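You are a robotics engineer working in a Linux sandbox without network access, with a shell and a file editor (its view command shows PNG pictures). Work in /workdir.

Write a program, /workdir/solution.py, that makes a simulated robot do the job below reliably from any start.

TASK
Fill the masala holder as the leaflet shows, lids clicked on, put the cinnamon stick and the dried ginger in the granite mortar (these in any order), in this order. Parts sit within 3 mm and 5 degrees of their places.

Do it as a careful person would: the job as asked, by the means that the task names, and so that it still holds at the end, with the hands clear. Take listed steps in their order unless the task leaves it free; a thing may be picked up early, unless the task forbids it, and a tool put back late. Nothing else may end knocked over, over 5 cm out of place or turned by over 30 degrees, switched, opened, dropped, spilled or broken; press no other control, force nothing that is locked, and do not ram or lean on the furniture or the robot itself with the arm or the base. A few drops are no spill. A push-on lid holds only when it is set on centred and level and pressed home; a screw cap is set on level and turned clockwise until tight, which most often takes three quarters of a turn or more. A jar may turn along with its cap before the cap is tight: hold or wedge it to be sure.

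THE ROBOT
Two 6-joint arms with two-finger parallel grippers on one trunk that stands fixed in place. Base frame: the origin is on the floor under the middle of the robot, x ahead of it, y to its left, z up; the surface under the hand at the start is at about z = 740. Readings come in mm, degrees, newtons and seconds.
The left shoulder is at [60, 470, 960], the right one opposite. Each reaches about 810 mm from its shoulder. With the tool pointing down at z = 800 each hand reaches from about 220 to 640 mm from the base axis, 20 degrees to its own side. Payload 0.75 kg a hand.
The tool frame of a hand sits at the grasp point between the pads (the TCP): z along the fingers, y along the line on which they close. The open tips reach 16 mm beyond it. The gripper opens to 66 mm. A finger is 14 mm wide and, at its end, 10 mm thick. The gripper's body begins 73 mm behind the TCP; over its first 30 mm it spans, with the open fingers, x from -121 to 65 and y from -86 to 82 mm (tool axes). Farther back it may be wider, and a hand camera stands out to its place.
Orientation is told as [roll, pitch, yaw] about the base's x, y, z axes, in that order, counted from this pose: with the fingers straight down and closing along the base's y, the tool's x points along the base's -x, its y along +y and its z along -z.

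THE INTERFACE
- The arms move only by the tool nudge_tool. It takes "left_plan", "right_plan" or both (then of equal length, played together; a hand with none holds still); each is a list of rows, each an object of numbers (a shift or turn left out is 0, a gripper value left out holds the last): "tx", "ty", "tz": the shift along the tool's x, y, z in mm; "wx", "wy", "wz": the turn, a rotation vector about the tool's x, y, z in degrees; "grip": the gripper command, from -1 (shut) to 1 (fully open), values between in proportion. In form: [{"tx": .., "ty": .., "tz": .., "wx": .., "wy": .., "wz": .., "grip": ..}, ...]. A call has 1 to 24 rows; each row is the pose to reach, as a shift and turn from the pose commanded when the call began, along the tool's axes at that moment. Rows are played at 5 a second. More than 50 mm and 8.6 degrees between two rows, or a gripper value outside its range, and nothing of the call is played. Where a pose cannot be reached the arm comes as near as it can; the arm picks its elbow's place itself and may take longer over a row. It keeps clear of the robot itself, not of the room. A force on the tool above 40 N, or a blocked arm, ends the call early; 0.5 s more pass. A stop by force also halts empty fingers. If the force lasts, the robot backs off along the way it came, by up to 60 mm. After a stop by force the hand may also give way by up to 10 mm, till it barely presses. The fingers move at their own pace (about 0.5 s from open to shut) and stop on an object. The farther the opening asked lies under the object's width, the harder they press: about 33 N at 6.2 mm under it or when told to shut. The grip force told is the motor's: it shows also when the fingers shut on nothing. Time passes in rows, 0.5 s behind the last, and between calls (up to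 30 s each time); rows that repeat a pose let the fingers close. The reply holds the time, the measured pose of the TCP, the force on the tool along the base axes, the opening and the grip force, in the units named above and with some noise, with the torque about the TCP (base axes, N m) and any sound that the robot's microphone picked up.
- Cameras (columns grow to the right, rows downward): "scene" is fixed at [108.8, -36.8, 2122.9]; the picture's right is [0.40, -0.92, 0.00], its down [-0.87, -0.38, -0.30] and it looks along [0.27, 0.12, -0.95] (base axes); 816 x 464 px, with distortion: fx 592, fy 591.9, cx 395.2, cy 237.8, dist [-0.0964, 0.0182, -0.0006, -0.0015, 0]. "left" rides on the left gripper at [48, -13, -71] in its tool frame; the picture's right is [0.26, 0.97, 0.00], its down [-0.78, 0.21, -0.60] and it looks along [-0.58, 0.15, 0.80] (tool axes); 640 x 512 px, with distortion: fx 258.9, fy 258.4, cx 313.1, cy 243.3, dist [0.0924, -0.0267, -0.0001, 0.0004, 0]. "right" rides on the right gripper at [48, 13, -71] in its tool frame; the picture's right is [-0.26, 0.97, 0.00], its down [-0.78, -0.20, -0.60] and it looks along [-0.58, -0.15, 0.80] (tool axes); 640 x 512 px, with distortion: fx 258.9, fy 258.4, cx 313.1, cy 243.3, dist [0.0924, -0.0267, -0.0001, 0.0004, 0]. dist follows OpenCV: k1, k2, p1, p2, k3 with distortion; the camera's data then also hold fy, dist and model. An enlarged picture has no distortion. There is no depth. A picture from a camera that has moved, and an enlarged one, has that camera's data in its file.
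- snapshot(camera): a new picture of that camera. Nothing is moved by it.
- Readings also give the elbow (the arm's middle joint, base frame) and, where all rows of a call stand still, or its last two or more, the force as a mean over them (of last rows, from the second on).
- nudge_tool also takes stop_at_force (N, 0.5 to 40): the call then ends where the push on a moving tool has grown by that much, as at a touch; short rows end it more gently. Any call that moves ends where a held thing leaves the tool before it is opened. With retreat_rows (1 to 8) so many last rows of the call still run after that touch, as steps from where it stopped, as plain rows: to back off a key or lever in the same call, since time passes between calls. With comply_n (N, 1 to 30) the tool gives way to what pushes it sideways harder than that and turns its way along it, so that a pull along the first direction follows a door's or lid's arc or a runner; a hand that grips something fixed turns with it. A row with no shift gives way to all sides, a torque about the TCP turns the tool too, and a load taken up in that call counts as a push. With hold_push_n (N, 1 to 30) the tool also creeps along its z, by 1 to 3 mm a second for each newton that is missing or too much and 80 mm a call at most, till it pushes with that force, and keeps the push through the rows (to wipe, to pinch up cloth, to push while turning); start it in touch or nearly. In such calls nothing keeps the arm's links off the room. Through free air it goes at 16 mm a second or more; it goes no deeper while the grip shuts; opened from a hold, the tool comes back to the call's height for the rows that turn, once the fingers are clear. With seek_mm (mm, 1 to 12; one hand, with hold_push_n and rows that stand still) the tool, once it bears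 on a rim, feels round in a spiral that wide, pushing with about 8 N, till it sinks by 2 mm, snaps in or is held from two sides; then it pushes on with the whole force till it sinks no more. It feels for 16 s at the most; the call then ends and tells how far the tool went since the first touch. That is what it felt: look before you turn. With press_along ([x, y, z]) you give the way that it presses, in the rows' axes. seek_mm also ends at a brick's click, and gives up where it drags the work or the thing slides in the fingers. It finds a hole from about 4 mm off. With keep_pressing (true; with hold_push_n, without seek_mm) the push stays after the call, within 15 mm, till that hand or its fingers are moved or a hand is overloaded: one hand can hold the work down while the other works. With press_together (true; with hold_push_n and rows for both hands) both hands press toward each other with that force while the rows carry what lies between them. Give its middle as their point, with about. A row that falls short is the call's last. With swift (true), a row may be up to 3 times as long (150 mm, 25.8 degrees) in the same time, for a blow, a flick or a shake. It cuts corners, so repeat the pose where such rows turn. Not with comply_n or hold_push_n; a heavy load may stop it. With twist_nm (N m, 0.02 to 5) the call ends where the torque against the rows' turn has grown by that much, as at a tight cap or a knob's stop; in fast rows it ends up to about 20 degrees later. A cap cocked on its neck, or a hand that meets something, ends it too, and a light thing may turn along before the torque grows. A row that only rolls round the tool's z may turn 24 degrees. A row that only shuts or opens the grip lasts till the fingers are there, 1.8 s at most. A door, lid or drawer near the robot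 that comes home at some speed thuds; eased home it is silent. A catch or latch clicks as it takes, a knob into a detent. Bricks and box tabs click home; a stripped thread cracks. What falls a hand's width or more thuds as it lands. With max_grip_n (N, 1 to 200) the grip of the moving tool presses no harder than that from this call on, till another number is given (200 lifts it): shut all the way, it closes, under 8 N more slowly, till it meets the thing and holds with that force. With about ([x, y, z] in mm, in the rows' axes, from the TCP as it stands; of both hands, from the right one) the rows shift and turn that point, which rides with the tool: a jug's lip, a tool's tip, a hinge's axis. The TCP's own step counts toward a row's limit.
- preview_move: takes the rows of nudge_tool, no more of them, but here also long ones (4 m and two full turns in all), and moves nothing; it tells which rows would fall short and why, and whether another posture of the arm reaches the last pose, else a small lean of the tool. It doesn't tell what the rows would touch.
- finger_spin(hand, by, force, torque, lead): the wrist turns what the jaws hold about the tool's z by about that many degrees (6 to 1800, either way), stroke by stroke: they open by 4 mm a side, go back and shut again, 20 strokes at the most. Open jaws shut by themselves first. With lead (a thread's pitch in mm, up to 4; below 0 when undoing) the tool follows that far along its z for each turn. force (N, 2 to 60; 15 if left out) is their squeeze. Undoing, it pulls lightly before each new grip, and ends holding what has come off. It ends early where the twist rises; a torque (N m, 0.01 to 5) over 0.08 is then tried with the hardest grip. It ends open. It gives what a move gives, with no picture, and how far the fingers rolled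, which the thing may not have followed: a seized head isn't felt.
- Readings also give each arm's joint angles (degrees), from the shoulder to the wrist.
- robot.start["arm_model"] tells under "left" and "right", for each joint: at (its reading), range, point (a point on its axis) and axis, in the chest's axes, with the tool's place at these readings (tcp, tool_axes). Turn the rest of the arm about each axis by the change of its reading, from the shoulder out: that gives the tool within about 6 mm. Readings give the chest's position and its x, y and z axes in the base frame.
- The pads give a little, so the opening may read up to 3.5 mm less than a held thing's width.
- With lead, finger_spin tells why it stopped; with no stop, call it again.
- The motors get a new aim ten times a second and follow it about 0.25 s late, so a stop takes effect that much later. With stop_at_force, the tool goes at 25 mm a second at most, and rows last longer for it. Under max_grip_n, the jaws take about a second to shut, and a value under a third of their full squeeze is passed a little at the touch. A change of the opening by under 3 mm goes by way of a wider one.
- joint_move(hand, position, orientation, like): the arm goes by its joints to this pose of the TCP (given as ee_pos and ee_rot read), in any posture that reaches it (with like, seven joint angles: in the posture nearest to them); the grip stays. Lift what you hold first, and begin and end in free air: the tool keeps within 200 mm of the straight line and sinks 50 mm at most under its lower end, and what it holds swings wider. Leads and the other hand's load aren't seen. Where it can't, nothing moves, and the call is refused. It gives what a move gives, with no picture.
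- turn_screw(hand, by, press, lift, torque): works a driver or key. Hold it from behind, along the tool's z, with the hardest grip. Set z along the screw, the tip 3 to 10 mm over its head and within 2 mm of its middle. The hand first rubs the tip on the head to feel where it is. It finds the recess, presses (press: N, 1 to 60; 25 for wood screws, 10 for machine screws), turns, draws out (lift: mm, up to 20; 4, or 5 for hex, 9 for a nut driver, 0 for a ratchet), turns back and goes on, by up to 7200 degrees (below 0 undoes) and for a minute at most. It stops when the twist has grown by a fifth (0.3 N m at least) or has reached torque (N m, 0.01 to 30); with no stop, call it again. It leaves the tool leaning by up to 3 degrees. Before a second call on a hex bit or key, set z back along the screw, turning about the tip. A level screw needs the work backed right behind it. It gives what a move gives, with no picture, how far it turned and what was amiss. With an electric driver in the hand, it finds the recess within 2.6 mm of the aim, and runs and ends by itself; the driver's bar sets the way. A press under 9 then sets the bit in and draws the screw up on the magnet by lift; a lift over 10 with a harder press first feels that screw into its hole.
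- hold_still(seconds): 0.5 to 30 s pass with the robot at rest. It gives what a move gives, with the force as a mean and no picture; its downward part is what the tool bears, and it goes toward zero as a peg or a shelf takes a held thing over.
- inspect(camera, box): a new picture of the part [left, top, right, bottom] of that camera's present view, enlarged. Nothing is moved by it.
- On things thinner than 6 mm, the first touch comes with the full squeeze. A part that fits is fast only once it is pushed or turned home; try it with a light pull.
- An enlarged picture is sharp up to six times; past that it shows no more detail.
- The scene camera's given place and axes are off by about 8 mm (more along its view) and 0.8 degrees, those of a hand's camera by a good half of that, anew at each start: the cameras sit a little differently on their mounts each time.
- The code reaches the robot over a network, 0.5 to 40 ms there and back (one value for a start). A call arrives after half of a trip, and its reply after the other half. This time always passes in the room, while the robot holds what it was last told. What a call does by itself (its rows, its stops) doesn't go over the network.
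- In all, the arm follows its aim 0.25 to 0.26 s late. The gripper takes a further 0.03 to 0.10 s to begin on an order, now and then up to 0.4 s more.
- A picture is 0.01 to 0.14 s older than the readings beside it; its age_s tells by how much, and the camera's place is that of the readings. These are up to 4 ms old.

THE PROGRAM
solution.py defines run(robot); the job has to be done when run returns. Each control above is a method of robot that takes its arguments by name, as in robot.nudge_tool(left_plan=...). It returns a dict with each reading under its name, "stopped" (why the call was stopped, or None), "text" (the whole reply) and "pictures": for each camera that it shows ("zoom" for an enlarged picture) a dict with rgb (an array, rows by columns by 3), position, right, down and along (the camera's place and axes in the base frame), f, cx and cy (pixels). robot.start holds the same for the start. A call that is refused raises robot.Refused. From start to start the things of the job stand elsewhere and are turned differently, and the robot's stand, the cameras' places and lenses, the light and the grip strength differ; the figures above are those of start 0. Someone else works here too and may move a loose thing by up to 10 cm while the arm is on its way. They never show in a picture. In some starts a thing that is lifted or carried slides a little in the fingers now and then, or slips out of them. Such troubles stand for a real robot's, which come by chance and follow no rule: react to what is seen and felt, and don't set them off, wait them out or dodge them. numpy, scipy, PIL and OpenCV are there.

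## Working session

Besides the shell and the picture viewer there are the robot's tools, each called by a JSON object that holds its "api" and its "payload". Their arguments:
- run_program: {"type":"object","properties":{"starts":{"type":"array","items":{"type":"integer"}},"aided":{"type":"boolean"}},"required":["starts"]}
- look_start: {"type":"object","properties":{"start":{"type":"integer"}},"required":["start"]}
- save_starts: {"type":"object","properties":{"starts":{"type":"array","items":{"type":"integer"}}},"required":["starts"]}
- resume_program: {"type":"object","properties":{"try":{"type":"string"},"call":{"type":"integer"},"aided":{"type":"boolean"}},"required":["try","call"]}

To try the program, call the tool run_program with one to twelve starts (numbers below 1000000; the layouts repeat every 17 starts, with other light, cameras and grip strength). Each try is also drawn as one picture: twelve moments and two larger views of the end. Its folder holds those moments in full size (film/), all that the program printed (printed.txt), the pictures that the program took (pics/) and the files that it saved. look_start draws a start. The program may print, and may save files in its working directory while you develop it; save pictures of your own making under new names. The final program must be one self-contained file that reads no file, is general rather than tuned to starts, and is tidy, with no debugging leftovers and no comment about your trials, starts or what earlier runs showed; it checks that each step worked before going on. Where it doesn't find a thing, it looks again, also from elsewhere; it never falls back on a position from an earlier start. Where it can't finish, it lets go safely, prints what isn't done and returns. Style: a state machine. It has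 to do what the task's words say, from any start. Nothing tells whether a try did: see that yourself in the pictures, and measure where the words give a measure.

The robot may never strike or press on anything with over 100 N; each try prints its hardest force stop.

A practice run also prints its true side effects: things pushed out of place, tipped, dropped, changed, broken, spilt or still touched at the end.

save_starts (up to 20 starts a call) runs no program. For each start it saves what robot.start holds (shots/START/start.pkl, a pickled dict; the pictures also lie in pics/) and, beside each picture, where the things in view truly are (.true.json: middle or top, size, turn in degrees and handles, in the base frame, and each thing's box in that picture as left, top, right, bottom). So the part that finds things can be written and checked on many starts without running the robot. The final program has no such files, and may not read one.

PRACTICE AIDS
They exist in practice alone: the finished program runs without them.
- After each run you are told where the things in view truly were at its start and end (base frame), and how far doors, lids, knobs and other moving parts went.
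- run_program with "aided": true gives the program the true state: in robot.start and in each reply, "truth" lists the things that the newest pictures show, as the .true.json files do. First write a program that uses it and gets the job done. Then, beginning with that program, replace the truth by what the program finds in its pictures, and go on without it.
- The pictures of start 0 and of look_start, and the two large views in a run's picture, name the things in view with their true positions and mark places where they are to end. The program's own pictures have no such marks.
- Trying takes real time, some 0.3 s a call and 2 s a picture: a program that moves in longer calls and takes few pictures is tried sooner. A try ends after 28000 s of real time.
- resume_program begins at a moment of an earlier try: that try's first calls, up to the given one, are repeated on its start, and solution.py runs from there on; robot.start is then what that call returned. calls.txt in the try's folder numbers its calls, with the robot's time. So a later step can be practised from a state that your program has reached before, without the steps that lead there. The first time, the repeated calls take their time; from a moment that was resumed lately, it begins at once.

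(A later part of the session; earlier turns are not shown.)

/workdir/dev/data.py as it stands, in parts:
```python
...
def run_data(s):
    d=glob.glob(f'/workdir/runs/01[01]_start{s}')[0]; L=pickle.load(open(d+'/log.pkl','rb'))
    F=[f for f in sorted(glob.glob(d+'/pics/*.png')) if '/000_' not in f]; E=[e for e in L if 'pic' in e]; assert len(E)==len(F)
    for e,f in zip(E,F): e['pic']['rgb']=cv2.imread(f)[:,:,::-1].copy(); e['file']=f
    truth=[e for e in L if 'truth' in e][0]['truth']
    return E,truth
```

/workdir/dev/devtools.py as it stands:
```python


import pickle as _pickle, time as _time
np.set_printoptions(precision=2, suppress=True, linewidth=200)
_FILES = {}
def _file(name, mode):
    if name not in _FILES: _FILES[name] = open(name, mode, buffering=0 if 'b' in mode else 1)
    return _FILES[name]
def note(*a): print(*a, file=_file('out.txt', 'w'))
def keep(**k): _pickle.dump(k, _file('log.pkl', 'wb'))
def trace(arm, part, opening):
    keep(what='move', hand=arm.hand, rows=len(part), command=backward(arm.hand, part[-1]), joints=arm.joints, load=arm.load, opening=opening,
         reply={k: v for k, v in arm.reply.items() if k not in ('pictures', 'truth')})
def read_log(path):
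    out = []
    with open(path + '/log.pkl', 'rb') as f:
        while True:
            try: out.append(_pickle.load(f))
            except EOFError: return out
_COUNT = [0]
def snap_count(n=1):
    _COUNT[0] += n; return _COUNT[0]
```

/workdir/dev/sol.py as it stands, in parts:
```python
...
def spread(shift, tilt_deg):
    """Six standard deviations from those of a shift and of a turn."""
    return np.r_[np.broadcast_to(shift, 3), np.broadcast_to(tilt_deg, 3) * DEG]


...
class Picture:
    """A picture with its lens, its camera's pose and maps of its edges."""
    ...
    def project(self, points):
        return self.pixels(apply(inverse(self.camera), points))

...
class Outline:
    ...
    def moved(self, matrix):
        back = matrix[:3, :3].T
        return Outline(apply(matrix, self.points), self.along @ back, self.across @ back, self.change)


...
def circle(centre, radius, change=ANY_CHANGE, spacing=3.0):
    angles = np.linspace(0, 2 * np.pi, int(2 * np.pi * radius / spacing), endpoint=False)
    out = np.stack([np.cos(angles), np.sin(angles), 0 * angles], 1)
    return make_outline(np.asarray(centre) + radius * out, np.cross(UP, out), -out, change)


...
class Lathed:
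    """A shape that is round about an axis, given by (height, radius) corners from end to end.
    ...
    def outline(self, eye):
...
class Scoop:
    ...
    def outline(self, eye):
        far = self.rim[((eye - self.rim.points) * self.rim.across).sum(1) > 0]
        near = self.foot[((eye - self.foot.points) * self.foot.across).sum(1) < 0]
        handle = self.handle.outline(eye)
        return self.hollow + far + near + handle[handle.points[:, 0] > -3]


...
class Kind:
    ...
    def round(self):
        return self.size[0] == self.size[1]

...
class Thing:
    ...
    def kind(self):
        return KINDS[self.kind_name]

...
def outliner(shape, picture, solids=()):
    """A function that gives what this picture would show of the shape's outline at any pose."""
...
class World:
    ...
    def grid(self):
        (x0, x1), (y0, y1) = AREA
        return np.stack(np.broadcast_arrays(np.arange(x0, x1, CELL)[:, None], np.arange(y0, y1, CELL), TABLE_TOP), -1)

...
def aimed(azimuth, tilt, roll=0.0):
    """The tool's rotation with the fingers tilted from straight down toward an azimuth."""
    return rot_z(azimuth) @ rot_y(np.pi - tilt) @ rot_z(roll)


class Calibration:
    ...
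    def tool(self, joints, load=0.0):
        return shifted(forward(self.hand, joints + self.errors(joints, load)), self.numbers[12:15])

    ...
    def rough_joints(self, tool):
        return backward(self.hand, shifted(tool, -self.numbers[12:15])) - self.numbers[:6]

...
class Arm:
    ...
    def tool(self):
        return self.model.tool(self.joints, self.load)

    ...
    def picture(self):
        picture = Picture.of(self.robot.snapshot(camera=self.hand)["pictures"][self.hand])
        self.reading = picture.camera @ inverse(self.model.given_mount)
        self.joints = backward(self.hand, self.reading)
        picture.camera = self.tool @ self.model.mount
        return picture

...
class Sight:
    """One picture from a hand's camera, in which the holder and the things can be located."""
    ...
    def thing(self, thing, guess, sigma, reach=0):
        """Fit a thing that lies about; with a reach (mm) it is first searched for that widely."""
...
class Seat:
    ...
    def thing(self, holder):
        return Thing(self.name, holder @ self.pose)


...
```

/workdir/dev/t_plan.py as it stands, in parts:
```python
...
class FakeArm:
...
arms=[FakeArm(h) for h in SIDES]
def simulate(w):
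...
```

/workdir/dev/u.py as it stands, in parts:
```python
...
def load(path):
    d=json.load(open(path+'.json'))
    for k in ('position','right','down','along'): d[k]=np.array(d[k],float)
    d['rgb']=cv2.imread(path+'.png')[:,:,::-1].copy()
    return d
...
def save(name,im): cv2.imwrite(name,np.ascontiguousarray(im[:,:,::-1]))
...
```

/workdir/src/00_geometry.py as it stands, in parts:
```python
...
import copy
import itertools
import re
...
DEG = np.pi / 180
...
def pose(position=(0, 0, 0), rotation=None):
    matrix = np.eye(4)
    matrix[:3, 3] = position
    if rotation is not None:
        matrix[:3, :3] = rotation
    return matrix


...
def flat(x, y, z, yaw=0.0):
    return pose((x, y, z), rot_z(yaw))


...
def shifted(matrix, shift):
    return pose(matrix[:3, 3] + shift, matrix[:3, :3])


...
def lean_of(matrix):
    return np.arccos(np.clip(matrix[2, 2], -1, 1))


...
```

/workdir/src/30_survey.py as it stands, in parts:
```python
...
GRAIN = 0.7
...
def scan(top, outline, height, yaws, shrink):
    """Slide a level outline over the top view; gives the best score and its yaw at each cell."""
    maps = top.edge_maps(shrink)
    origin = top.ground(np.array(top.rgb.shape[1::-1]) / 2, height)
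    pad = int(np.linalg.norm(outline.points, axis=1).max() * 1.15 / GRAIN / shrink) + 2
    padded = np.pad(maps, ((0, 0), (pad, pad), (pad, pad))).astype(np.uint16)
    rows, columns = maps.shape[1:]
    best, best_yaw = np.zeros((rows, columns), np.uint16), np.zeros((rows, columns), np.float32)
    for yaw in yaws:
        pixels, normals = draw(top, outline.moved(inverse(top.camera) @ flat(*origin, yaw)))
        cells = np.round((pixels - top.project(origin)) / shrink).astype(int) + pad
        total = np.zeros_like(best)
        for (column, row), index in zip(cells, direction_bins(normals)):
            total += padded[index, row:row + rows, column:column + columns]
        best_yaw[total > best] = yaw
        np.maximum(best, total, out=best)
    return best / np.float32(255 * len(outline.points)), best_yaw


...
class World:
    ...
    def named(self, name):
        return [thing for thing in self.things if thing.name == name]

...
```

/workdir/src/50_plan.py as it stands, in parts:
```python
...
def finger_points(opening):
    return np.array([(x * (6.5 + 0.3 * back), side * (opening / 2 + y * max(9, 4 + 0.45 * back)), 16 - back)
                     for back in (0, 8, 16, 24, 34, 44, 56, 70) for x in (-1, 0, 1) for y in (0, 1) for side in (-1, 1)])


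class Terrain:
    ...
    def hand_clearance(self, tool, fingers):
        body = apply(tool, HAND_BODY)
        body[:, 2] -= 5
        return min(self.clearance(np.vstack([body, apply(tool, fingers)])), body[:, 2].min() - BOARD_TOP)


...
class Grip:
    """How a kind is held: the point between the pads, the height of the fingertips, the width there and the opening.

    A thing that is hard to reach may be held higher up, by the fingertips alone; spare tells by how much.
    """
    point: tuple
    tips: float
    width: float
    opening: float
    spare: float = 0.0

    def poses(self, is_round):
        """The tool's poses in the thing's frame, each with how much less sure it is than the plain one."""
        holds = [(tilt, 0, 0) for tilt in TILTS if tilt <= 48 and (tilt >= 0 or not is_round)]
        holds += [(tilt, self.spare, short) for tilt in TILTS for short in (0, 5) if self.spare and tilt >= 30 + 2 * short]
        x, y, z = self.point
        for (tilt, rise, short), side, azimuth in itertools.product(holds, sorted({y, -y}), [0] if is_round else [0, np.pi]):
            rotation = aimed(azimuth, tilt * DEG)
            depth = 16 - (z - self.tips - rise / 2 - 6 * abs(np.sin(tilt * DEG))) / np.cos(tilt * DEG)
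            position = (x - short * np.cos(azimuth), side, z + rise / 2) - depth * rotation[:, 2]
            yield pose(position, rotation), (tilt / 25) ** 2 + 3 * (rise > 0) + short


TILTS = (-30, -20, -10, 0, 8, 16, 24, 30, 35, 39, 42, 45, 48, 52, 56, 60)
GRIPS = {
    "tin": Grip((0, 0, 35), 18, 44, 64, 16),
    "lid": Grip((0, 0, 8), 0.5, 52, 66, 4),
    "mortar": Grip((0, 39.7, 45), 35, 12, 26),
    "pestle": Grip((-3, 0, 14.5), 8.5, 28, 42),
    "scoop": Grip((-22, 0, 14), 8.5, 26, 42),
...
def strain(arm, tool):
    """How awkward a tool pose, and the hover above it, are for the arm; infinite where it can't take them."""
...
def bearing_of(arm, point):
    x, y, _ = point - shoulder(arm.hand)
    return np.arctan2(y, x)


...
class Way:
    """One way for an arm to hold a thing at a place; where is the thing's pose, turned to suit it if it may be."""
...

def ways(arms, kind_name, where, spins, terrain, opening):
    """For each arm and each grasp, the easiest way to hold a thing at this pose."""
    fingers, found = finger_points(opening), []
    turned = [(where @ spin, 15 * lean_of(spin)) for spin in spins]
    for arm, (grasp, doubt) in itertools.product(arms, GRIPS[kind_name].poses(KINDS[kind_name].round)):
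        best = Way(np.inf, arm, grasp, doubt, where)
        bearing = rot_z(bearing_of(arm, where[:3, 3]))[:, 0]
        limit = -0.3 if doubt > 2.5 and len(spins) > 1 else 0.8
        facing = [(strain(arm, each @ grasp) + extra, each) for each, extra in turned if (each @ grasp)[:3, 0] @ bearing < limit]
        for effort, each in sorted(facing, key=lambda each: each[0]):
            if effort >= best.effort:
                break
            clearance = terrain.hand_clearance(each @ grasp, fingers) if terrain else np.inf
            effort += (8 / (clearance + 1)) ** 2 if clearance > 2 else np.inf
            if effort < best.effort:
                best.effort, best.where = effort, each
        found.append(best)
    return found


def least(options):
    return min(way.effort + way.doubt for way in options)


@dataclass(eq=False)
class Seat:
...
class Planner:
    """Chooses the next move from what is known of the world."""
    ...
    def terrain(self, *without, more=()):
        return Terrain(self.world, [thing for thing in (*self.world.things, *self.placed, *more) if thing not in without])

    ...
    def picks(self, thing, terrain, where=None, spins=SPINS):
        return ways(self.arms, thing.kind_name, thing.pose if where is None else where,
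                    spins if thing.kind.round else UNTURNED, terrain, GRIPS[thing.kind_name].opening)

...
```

View /tmp/m.png

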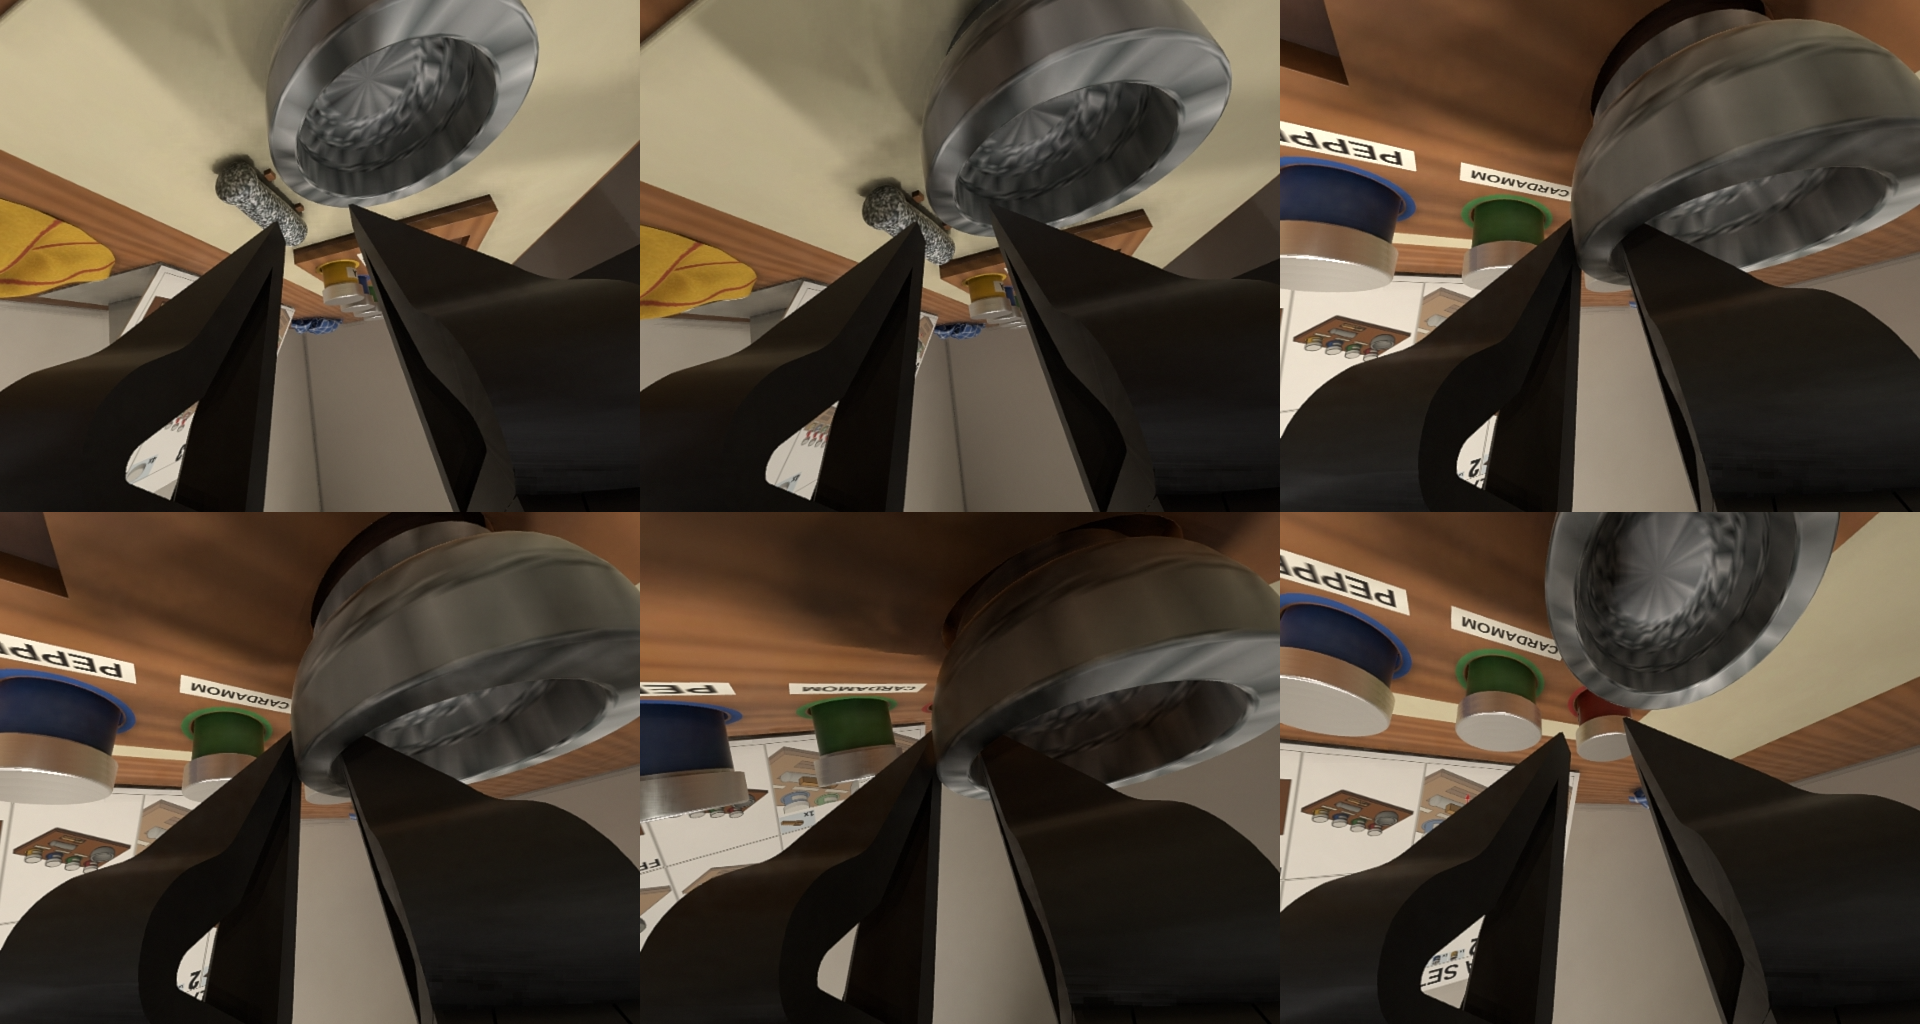

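```bash
cd /workdir; cat dev/tops.py | head -50; cat > dev/rs.py <<'E'
"""replay sights of a run"""
import build
from sol import *
from u import *
import glob,os,pickle
from devtools_free import read_log
class FA: pass
def sights(d):
    files=sorted(glob.glob(d+'/pics/*.png'),key=lambda f:int(os.path.basename(f).split('_')[0]))
    files=[f for f in files if not os.path.basename(f).startswith('000')]
    out=[]
    for e in read_log(d):
        if e['what']=='sight':
            e['file']=files[e['number']-1]; e['call']=int(os.path.basename(e['file']).split('_')[0]); out.append(e)
    return out
def mk(e):
    s=Sight.__new__(Sight); f,c,cam,dist=e['picture']
    s.picture=Picture(cv2.imread(e['file'])[:,:,::-1].copy(),f,c,cam,dist); s.tool=e['tool']; s.opening=e['opening']
    s.things=[Thing(n,p) for n,p in e['things']]; s.held=e['held'] and Thing(*e['held'])
    return s
def canvas(s,k=2,gain=1.0): return cv2.resize(np.clip(s.picture.rgb*gain,0,255).astype(np.uint8),None,fx=k,fy=k,interpolation=cv2.INTER_CUBIC)
def dots(im,s,outline,col,k=2):
    pts=outline.points if hasattr(outline,'points') else outline
    if len(pts)==0: return
    for u,v in s.picture.project(pts):
        if abs(u)<2000 and abs(v)<2000: cv2.circle(im,(int((u+.5)*k*16-8),int((v+.5)*k*16-8)),20,col,-1,cv2.LINE_AA,4)
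def text(im,t): cv2.putText(im,t,(6,24),0,0.7,(255,255,0),2)
E
cat > dev/devtools_free.py <<'E'
import pickle
def read_log(path):
    out = []
    with open(path + '/log.pkl', 'rb') as f:
        while True:
            try: out.append(pickle.load(f))
            except EOFError: return out
E
cat dev/build.py; cat > /tmp/a.py <<'E'
from rs import *
S=sights('runs/015_start3')
print([(e['call'],e['held'] and e['held'][0]) for e in S[-10:]])
ims=[]
for e in S:
    if e['call'] in (464,520):
        s=mk(e); im=canvas(s,2,1.5)
        w=s.tool@s.held.pose
        dots(im,s,s.held.kind.shape.top.moved(w),(255,0,0))
        for z,r in ((0,34),(14,34),(33,45.5)): dots(im,s,circle((0,0,z),r).moved(w),(0,255,0))
        ims.append(im[:700,400:])
save('/tmp/m.png',grid(ims,2))
E
./py /tmp/a.py
```

```text
import build
from data import *
from sol import *
np.set_printoptions(precision=2,suppress=True,linewidth=170)
def true_fix(cam,H,T):
    """world correction that puts the fitted holder on the true one"""
    t=T[0]; return flat(t['centre'][0],t['centre'][1],766,t['yaw']*DEG)@inverse(H)
TOPS=pickle.load(open('/tmp/tops.pkl','rb'))
def top_of(s):
    rgb,f,c,cam,H,T=TOPS[s]; return Picture(rgb,f,c,true_fix(cam,H,T)@cam),T
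def rectify(pic,F,w,h,k,rgb=None):
    xs=np.arange(-w,w,1/k); ys=-np.arange(-h,h,1/k); X=np.stack(np.broadcast_arrays(xs[None,:],ys[:,None],0.),-1)
    uv=pic.project(apply(F,X)).astype(np.float32); return cv2.remap(pic.rgb,uv[...,0],uv[...,1],cv2.INTER_CUBIC)
def ticks(im,w,h,k,d=10):
    for x in range(-(w//d)*d,w+1,d):
        for y in range(-(h//d)*d,h+1,d): cv2.circle(im,(int((x+w)*k),int((y+h)*k)),2 if x==0 or y==0 else 1,(0,0,255),-1)
    return im
from exp_base import pose as rpose
KIND={'tin':'tin','lid':'lid','mortar':'mortar','pestle':'pestle','scoop':'scoop','cinnamon':'cinnamon','ginger':'ginger'}
def kind_of(name):
    for k in ('lid','mortar','pestle','scoop','cinnamon','ginger','tin'):
        if k in name: return k
def true_pose(t):
    k=kind_of(t['name']); c=np.array(t['centre'],float)
    if k in('tin','lid','mortar','scoop'): c[2]-=t['size'][2]/2
    return flat(*c,t['yaw']*DEG)
def overlay(pic,outline,w=110,k=2,col=(0,255,0),c=None):
    uv=pic.project(outline.points); c=np.round(uv.mean(0) if c is None else c).astype(int)
    P=np.pad(pic.rgb,((400,400),(400,400),(0,0))); c=np.clip(c,-250,np.array(pic.rgb.shape[1::-1])+250)
    im=cv2.resize(P[c[1]+400-w:c[1]+400+w,c[0]+400-w:c[0]+400+w],None,fx=k,fy=k,interpolation=cv2.INTER_CUBIC)
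    for u in uv: cv2.circle(im,tuple(np.round((u-c+w+.5)*k-.5).astype(int)),1 if k>1 else 0,col,-1)
    return im
"""build.py [extra.py] -> dev/sol.py (with dev lines); with an argument also writes solution.py; 'final' strips the dev lines"""
import glob,sys,os
src=''.join(open(f).read() for f in sorted(glob.glob('/workdir/src/*.py')))
dev=open('/workdir/dev/devtools.py').read()
open('/workdir/dev/sol.py','w').write(src+dev)
if __name__=='__main__':
    if sys.argv[1]=='final':
        out=''.join(l for l in src.splitlines(True) if not l.rstrip().endswith('#DEV'))
    elif sys.argv[1]=='dev': out=src+dev
    else: out=src+dev+open(sys.argv[1]).read()
    compile(out,'solution.py','exec'); open('/workdir/solution.py','w').write(out); print(len(out.splitlines()),'lines')
[(427, 'lid'), (428, 'lid'), (443, None), (456, None), (458, None), (464, 'mortar'), (465, 'mortar'), (520, 'mortar'), (521, 'mortar'), (543, None)]
```

View /tmp/m.png

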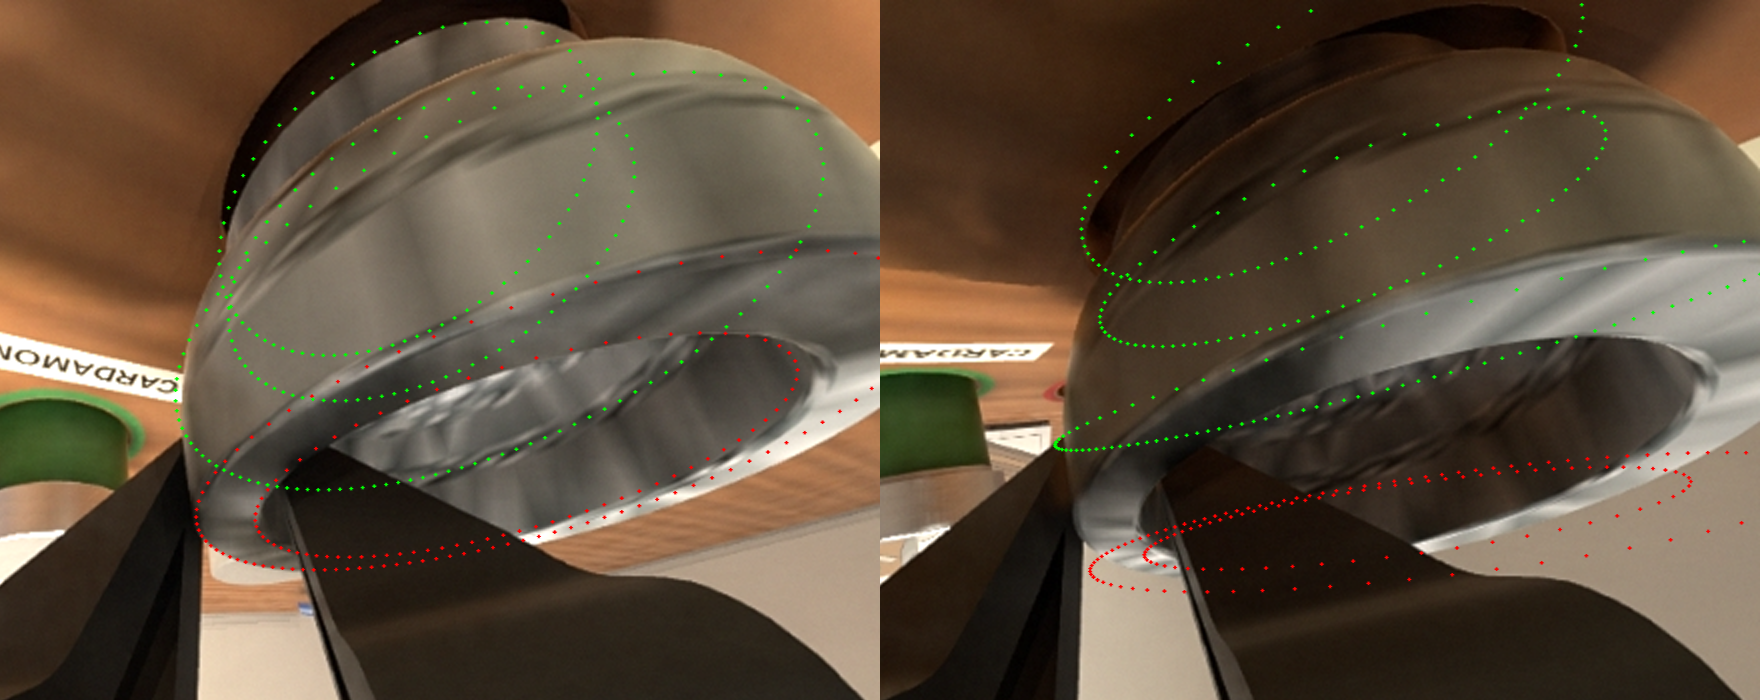

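```bash
cd /workdir; cat > /tmp/a.py <<'E'
from rs import *
S={e['call']:e for e in sights('runs/015_start3')}
ims=[]
shape=Lathed([(0, 0), (0, 34), (14, 34), (25, 42), (33, 45.5), (52, 44.3), (54,43), (54, 0)])
for c in (456,458):
    s=mk(S[c]); im=canvas(s,3,1.5)
    t=[t for t in s.things if t.name=='mortar'][0]
    f=s.thing(t,t.pose,spread((5,5,2),(.3,.3,.01)),9); w=f.pose
    dots(im,s,t.kind.shape.top.moved(w),(255,0,0),3)
    dots(im,s,outliner(shape,s.picture)(w),(0,255,0),3)
    ims.append(im[:760,760:1800])
save('/tmp/m.png',grid(ims,2))
E
./py /tmp/a.py
```

```text
(no output)
```

View /tmp/m.png

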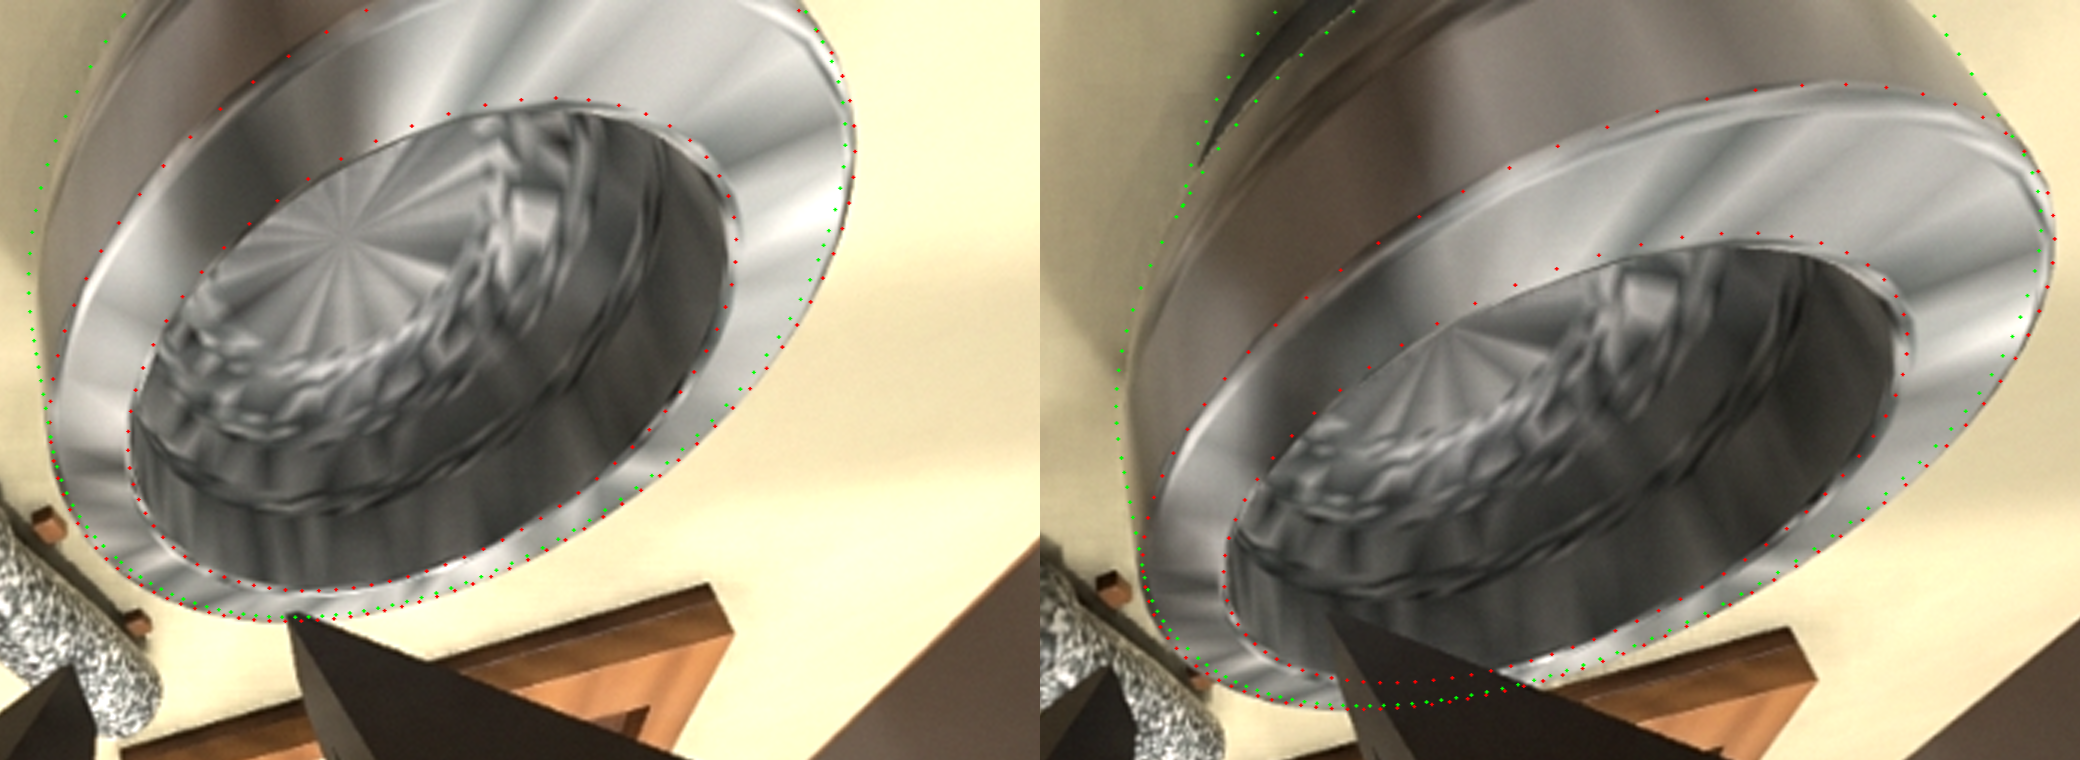

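```bash
cd /workdir; cat > dev/o.sh <<'E'
#!/bin/bash
cut -c1-${2:-200} runs/$1/out.txt | grep -v "^ *[0-9.]* \(approach\|grasp\|carry\|aim\|insert\|release\|survey\|choose\|press\|check\|set_down\)$"
E
chmod +x dev/o.sh; dev/o.sh 015_start8 260 | grep -v "found\|  at \|width\|    holder\|trimmed\|entered" | head -40
```

```text
   0.0 wake
    9 holder [504.52 -41.17] -89.9 mor(472,-336,746/0) pep(435,386,744/12) tea(689,79,744/9) car(538,460,740/0) clo(317,130,746/0) lid(512,292,746/0) lid(488,192,746/0) lid(654,333,746/0) lid(661,192,746/0) pes(577,-323,746/0) sco(352,-224,746/0) cin(377,194,7
  12.6 calibrate
    left 7 worst 3.3 offsets [ 0.26  0.   -0.86 -1.88 -2.28 -0.33] base [-8.33  7.41  2.09] mount [-8.52 -1.95 10.6 ]
    right 7 worst 1.2 offsets [ 0.91  0.29 -0.36 -3.57  0.52  2.15] base [-1.21  8.07  1.72] mount [0.18 3.59 5.05]
    32 holder [504.52 -41.16] -89.9 mor(472,-336,746/0) pep(435,386,744/12) car(538,460,740/0) tea(687,77,744/11) clo(317,130,746/0) lid(512,292,746/0) lid(488,192,746/0) lid(654,333,746/0) lid(661,192,746/0) pes(577,-323,746/0) sco(352,-224,746/0) cin(377,194
    cardamom left to cardamom tin in its well tilt 39 effort 6.1
    down [ 0.5 -0.6  0.3] 0.1 [-6.2, 4.7, 2.8] []
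    check [ 1.13  0.21 -0.49] lean 0.5 yaw 50.0 support 0.69 97 holder 0.90 133 []
    46 holder [504.52 -41.18] -89.9 mor(472,-336,746/0) pep(435,386,744/12) tea(687,77,744/11) clo(317,130,746/0) lid(512,292,746/0) lid(488,192,746/0) lid(654,333,746/0) lid(661,192,746/0) pes(577,-323,746/0) sco(352,-224,746/0) cin(377,194,746/0) gin(361,-64
    clove left to clove tin in its well tilt 24 effort 3.0
    down [-0.1 -0.1 -0.6] 0.2 [-5.4, 4.7, 3.8] []
    check [-0.62  0.99 -0.63] lean 0.7 yaw 50.0 support 0.68 114 holder 1.00 113 []
    60 holder [504.49 -41.17] -89.9 mor(472,-336,746/0) pep(435,386,744/12) tea(687,77,744/11) lid(512,292,746/0) lid(488,192,746/0) lid(654,333,746/0) lid(661,192,746/0) pes(577,-323,746/0) sco(352,-224,746/0) cin(377,194,746/0) gin(361,-64,746/0)
    pepper left to None tilt 0 effort 5.2
    down [ 0.17 -0.52  1.1 ] [1.1, -0.9, 10.6]
    72 holder [504.49 -41.17] -89.9 mor(472,-336,746/0) tea(687,77,744/11) pep(333,54,746/0) lid(512,292,746/0) lid(488,192,746/0) lid(654,333,746/0) lid(661,192,746/0) pes(577,-323,746/0) sco(352,-224,746/0) cin(377,194,746/0) gin(361,-64,746/0)
    pepper right to pepper tin in its well tilt 16 effort 1.8
    down [1.2 1.8 2.5] 0.6 [-1.8, -0.6, 0.8] []
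    check [ 0.17 -3.35 -0.68] lean 3.5 yaw 130.0 support 0.67 113 holder 0.99 188 []
    86 holder [504.5  -41.17] -89.9 mor(472,-336,746/0) tea(687,77,744/11) lid(512,292,746/0) lid(488,192,746/0) lid(654,333,746/0) lid(661,192,746/0) pes(577,-323,746/0) sco(352,-224,746/0) cin(377,194,746/0) gin(361,-64,746/0)
SETBACK Setback('no way is seen to get the tea tin in its well')
 261.6 recover
    95 holder [504.49 -41.17] -89.9 mor(472,-336,746/0) tea(687,77,744/11) lid(512,292,746/0) lid(488,192,746/0) lid(654,333,746/0) lid(661,192,746/0) pes(577,-323,746/0) sco(352,-224,746/0) cin(377,194,746/0) gin(361,-64,746/0)
SETBACK Setback('no way is seen to get the tea tin in its well')
 261.6 recover
    104 holder [504.49 -41.17] -89.9 mor(472,-336,746/0) tea(687,77,744/11) lid(512,292,746/0) lid(488,192,746/0) lid(654,333,746/0) lid(661,192,746/0) pes(577,-323,746/0) sco(352,-224,746/0) cin(377,194,746/0) gin(361,-64,746/0)
SETBACK Setback('no way is seen to get the tea tin in its well')
 261.6 recover
    113 holder [504.49 -41.18] -89.9 mor(472,-336,746/0) tea(687,77,744/11) lid(512,292,746/0) lid(488,192,746/0) lid(654,333,746/0) lid(661,192,746/0) pes(577,-323,746/0) sco(352,-224,746/0) cin(377,194,746/0) gin(361,-64,746/0)
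SETBACK Setback('no way is seen to get the tea tin in its well')
 261.6 recover
    122 holder [504.49 -41.17] -89.9 mor(472,-336,746/0) tea(687,77,744/11) lid(512,292,746/0) lid(488,192,746/0) lid(654,333,746/0) lid(661,192,746/0) pes(577,-323,746/0) sco(352,-224,746/0) cin(377,194,746/0) gin(361,-64,746/0)
SETBACK Setback('no way is seen to get the tea tin in its well')
 261.6 recover
    131 holder [504.5  -41.17] -89.9 mor(472,-336,746/0) tea(687,77,744/11) lid(512,292,746/0) lid(488,192,746/0) lid(654,333,746/0) lid(661,192,746/0) pes(577,-323,746/0) sco(352,-224,746/0) cin(377,194,746/0) gin(361,-64,746/0)
SETBACK Setback('no way is seen to get the tea tin in its well')
 261.6 recover
    140 holder [504.49 -41.18] -89.9 mor(472,-336,746/0) tea(687,77,744/11) lid(512,292,746/0) lid(488,192,746/0) lid(654,333,746/0) lid(661,192,746/0) pes(577,-323,746/0) sco(352,-224,746/0) cin(377,194,746/0) gin(361,-64,746/0)
SETBACK Setback('no way is seen to get the tea tin in its well')
```

View /workdir/runs/015_start8/film.png

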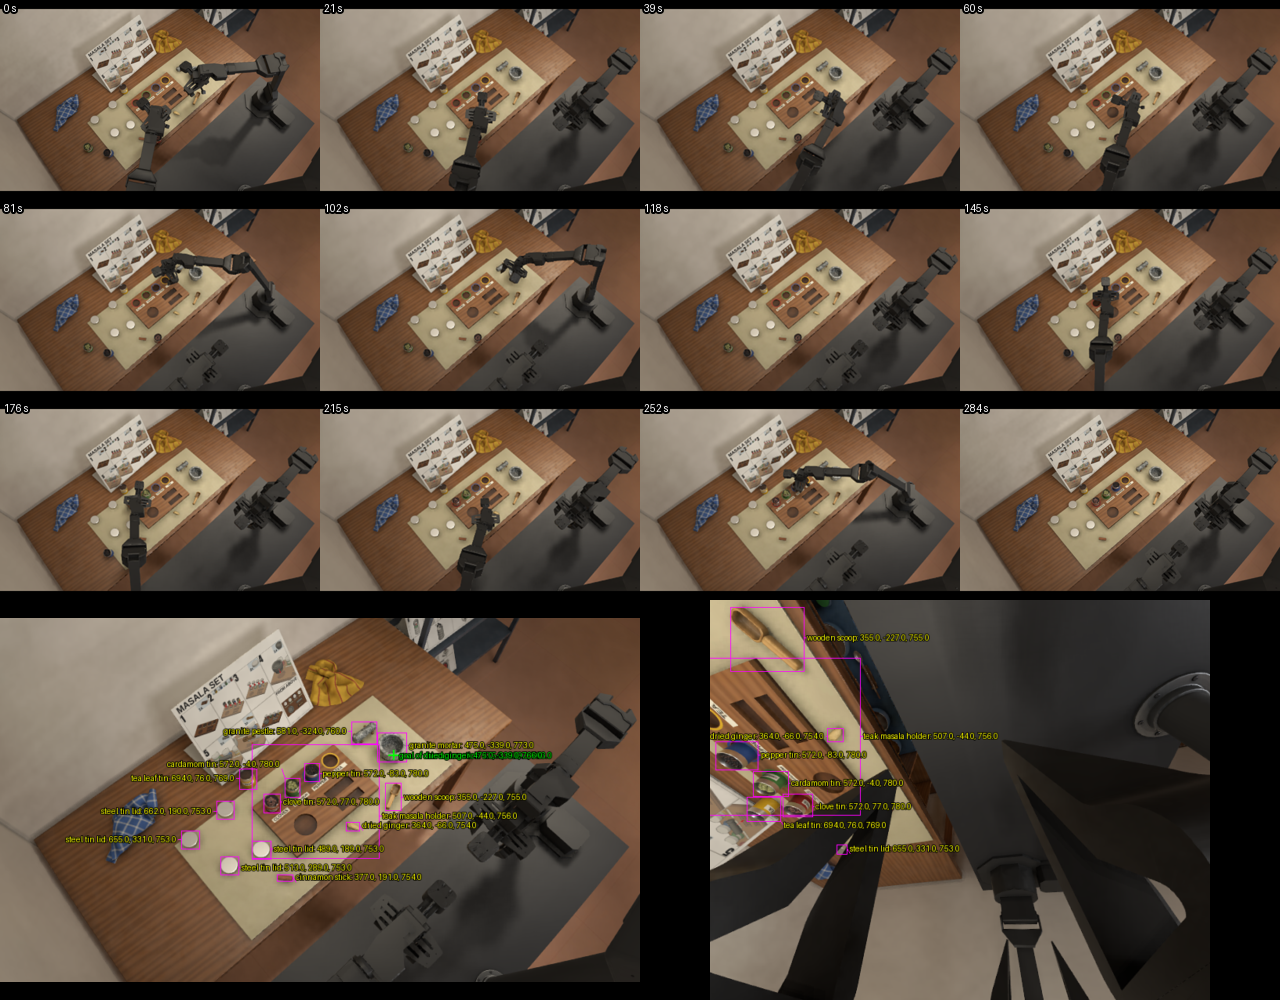

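```bash
cd /workdir; dev/o.sh 015_start8 160 | grep  "found\|  at \|in hand\|    holder\|left\|right" | head -32; python - <<'E'
import pickle
s=pickle.load(open('/workdir/shots/8/start.pkl','rb'))
m=s['arm_model']['left']
print(m.keys() if isinstance(m,dict) else type(m))
print(str(m)[:1500])
E
```

```text
    left 7 worst 3.3 offsets [ 0.26  0.   -0.86 -1.88 -2.28 -0.33] base [-8.33  7.41  2.09] mount [-8.52 -1.95 10.6 ]
    right 7 worst 1.2 offsets [ 0.91  0.29 -0.36 -3.57  0.52  2.15] base [-1.21  8.07  1.72] mount [0.18 3.59 5.05]
    cardamom left to cardamom tin in its well tilt 39 effort 6.1
    found [2.99 0.74 1.26] lean 0.1 (0.0) yaw 0.0 support 0.77 95
    found [-0.38  0.13  0.42] lean 0.1 (0.1) yaw -0.0 support 0.86 126
    at [0.01 0.24 0.44] dz -0.3 q2 48.2 q5 70.8
    in hand [-0.01 -0.32  0.51 -0.13  0.46  0.  ] support 0.75 115 width 42.5
    holder [-0.7  -1.21 -1.45 -0.29  0.17  0.08] support 0.91 126
    clove left to clove tin in its well tilt 24 effort 3.0
    found [ 1.12 -2.24  1.92] lean 0.1 (0.0) yaw -0.0 support 0.65 105
    found [-0.08  0.23  0.16] lean 0.1 (0.1) yaw -0.0 support 0.75 126
    at [ 0.56 -0.55  0.74] dz -0.9 q2 28.5 q5 34.5
    in hand [ 1.26 -0.34  0.71 -0.22 -0.2  -0.  ] support 0.68 103 width 42.8
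    holder [-0.25 -0.72 -0.17 -0.1   0.02 -0.07] support 1.00 100
    pepper left to None tilt 0 effort 5.2
    found [ 3.93 -1.62  2.66] lean 12.7 (11.7) yaw -0.0 support 0.81 135
    found [0.01 0.16 0.1 ] lean 12.7 (12.7) yaw 0.0 support 0.82 135
    at [-0.91 -0.01 -0.56] dz 0.5 q2 27.4 q5 44.5
    in hand [ 0.46 -0.19  0.1  -0.12  0.16 -0.02] support 0.77 125 width 43.1
    pepper right to pepper tin in its well tilt 16 effort 1.8
    found [ 0.7   1.04 -0.22] lean 0.4 (0.0) yaw 0.0 support 0.81 137
    found [-0.44 -0.13  0.45] lean 0.4 (0.4) yaw 0.0 support 0.80 134
    at [ 0.39 -0.09  0.13] dz -0.2 q2 48.7 q5 46.0
    in hand [ 0.28 -0.83  1.45  0.29  0.59 -0.01] support 0.76 126 width 43.3
    holder [ 0.25 -0.35  0.37 -0.02  0.09  0.18] support 1.00 155
dict_keys(['at', 'range', 'point', 'axis', 'slides', 'tcp', 'tool_axes'])
{'at': [51.12, 12.83, 0.0, 82.42, -0.01, 85.47, 50.95], 'range': [[-175.0, 175.0], [-104.0, 70.0], [0.0, 0.0], [2.0, 178.0], [-175.0, 175.0], [-105.0, 126.0], [-175.0, 175.0]], 'point': [[60.0, 470.0, -48.0], [60.0, 470.0, 0.0], [60.0, 470.0, 0.0], [138.3, 373.0, 279.3], [263.3, 217.9, 261.0], [325.8, 140.4, 251.9], [325.0, 141.4, 147.1]], 'axis': [[0.0, 0.0, -1.0], [0.7784, 0.6277, 0.0], [0.0, 0.0, 0.0], [0.7784, 0.6277, 0.0], [-0.6251, 0.7752, 0.0914], [0.7784, 0.6277, 0.0002], [0.0077, -0.0099, 0.9999]], 'slides': [False, False, False, False, False, False, False], 'tcp': [324.3, 142.4, 52.1], 'tool_axes': [[-1.0, 0.002, 0.0069], [0.0021, 0.9999, 0.0099], [-0.0069, 0.0099, -0.9999]]}
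```

```bash
cd /workdir; python - <<'E'
import re
p='src/50_plan.py'; s=open(p).read()
s=s.replace('''        holds += [(tilt, self.spare, short) for tilt in TILTS for short in (0, 5) if self.spare and tilt >= 30 + 2 * short]
''','''        holds += [(tilt, self.spare, short) for tilt in TILTS for short in (0, 4, 8)
                  if self.spare and 30 + 2.5 * short <= tilt <= 56 + self.spare]
''')
s=s.replace("TILTS = (-30, -20, -10, 0, 8, 16, 24, 30, 35, 39, 42, 45, 48, 52, 56, 60)","TILTS = (-30, -20, -10, 0, 8, 16, 24, 30, 35, 39, 42, 45, 48, *range(50, 73, 2))")
old=s[s.index("def ways("):s.index("def least(")]
new='''def ways(arms, kind_name, where, spins, terrain, opening):
    """For each arm and each grasp, the easiest way to hold a thing at this pose."""
    fingers, found = finger_points(opening), []
    for arm in arms:
        bearing = bearing_of(arm, where[:3, 3])
        x, y, _ = aimed(bearing, 55 * DEG)[:, 2] @ where[:3, :3]
        first = where @ flat(0, 0, 0, np.arctan2(y, x) * (len(spins) > 1))
        turned = [(first @ spin, 15 * lean_of(spin)) for spin in spins]
        for grasp, doubt in GRIPS[kind_name].poses:
            best = Way(np.inf, arm, grasp, doubt, where)
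            limit = -0.3 if doubt > 2.5 and len(spins) > 1 else 0.8
            facing = [(strain(arm, each @ grasp) + extra, each) for each, extra in turned
                      if each[:2, :3] @ grasp[:3, 0] @ (np.cos(bearing), np.sin(bearing)) < limit]
            for effort, each in sorted(facing, key=lambda each: each[0]):
                if effort >= best.effort:
                    break
                clearance = terrain.hand_clearance(each @ grasp, fingers) if terrain else np.inf
                effort += (8 / (clearance + 1)) ** 2 if clearance > 2 else np.inf
                if effort < best.effort:
                    best.effort, best.where = effort, each
            found.append(best)
    return found


'''
s=s.replace(old,new)
s=s.replace('''    spare: float = 0.0

    def poses(self, is_round):
''','''    spare: float = 0.0
    round: bool = False

    @functools.cached_property
    def poses(self):
''')
s=s.replace("(tilt >= 0 or not is_round)","(tilt >= 0 or not self.round)")
s=s.replace('''        x, y, z = self.point
        for (tilt, rise, short), side, azimuth in itertools.product(holds, sorted({y, -y}), [0] if is_round else [0, np.pi]):''','''        (x, y, z), poses = self.point, []
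        for (tilt, rise, short), side, azimuth in itertools.product(holds, sorted({y, -y}), [0, np.pi][:2 - self.round]):''')
s=s.replace('''            yield pose(position, rotation), (tilt / 25) ** 2 + 3 * (rise > 0) + short
''','''            poses.append((pose(position, rotation), (tilt / 25) ** 2 + 3 * (rise > 0) + short ** 2 / 4))
        return poses
''')
s=s.replace('''Grip((0, 0, 35), 18, 44, 64, 16)''','''Grip((0, 0, 35), 18, 44, 64, 16, True)''').replace('''Grip((0, 0, 8), 0.5, 52, 66, 4)''','''Grip((0, 0, 8), 0.5, 52, 66, 4, True)''').replace("Grip((0, 39.7, 45), 35, 12, 26)","Grip((0, 39.7, 45), 35, 12, 26, 0, True)")
open(p,'w').write(s)
p='src/00_geometry.py'; s=open(p).read()
s=s.replace("import itertools","import functools\nimport itertools"); open(p,'w').write(s)
p='src/30_survey.py'; s=open(p).read()
s=s.replace('''    pad = int(np.linalg.norm(outline.points, axis=1).max() * 1.15 / GRAIN / shrink) + 2
''','''    scale = top.focal[0] / (top.camera[2, 3] - height) / shrink
    pad = int(np.linalg.norm(outline.points, axis=1).max() * 1.15 * scale) + 2
''').replace("cells = np.round((pixels - top.project(origin)) / shrink).astype(int) + pad","cells = np.clip(np.round((pixels - top.project(origin)) / shrink), -pad, pad).astype(int) + pad")
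open(p,'w').write(s)
E
head -30 src/00_geometry.py
cat > /tmp/a.py <<'E'
from t_plan import *
w=copy.deepcopy(W[8])
A=[FakeArm('left'),FakeArm('right')]
n=A[0].model.numbers.copy(); n[:6]=np.array([0.26,0.,-0.86,-1.88,-2.28,-0.33])*DEG; n[12:15]=[-8.33+2.5,7.41-2.8,2.09]; A[0].model.numbers=n
P=Planner(A,w,[])
t=w.named('tea')[0]; print(t.pose[:3,3],lean_of(t.pose)/DEG)
for d in (0,4,8,12):
    t2=Thing('tea',shifted(t.pose,d*np.array([.85,-.53,0])))
    t0=time.time(); pk=P.picks(t2,P.terrain(t)); print(d,'%.2f'%(time.time()-t0),[(round(np.arcsin(-p.grasp[2,0])/DEG),round(p.effort,1),round(p.doubt,1),(p.arm.model.rough_joints(p.where@p.grasp)/DEG).round(1).tolist()) for p in sorted(pk,key=lambda p:p.effort+p.doubt)[:2] if p.effort<np.inf])
import t_plan; t_plan.arms[:]=A
t0=time.time(); print(simulate(w),time.time()-t0)
E
./py /tmp/a.py
```

```text
"""Fill the masala holder as its leaflet shows, then put the cinnamon and the ginger in the mortar.

Lengths are in mm, angles in radians unless a name says otherwise, and poses are 4x4 matrices.
The scene camera finds the things, the hand cameras guide each grasp and each setting down, and
a state machine (class Job) takes the next step from what it sees.
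"""
import copy
import functools
import itertools
import re
from dataclasses import dataclass

import cv2
import numpy as np
from scipy import ndimage
from scipy.spatial.transform import Rotation

cv2.setNumThreads(1)

# ---------------------------------------------------------------- geometry

DEG = np.pi / 180
UP = np.array([0.0, 0.0, 1.0])


def pose(position=(0, 0, 0), rotation=None):
    matrix = np.eye(4)
    matrix[:3, 3] = position
    if rotation is not None:
        matrix[:3, :3] = rotation
[689.51  74.26 743.76] 10.855518098856896
0 0.14 [(64, np.float64(6.8), 25.6, [-32.1, 68.4, 44.1, 0.6, 15.6, -5.3]), (62, np.float64(9.3), 25.2, [-32.0, 69.0, 41.7, -0.1, 19.5, -4.5])]
4 0.12 []
8 0.11 []
12 0.10 []
['>tea L64/40', 'car L39/6', 'clo L24/3', '>pep L0/5', 'pep R24/2', 'tea R8/1', 'lid L35/5', 'lid L24/3', '>lid L8/6', 'lid R16/2', '>lid L8/6', 'lid R8/2', 'mor R16/1', 'pes R0/5', 'sco R0/5', 'gin R16/7', 'cin L8/3'] 51.68185234069824
```

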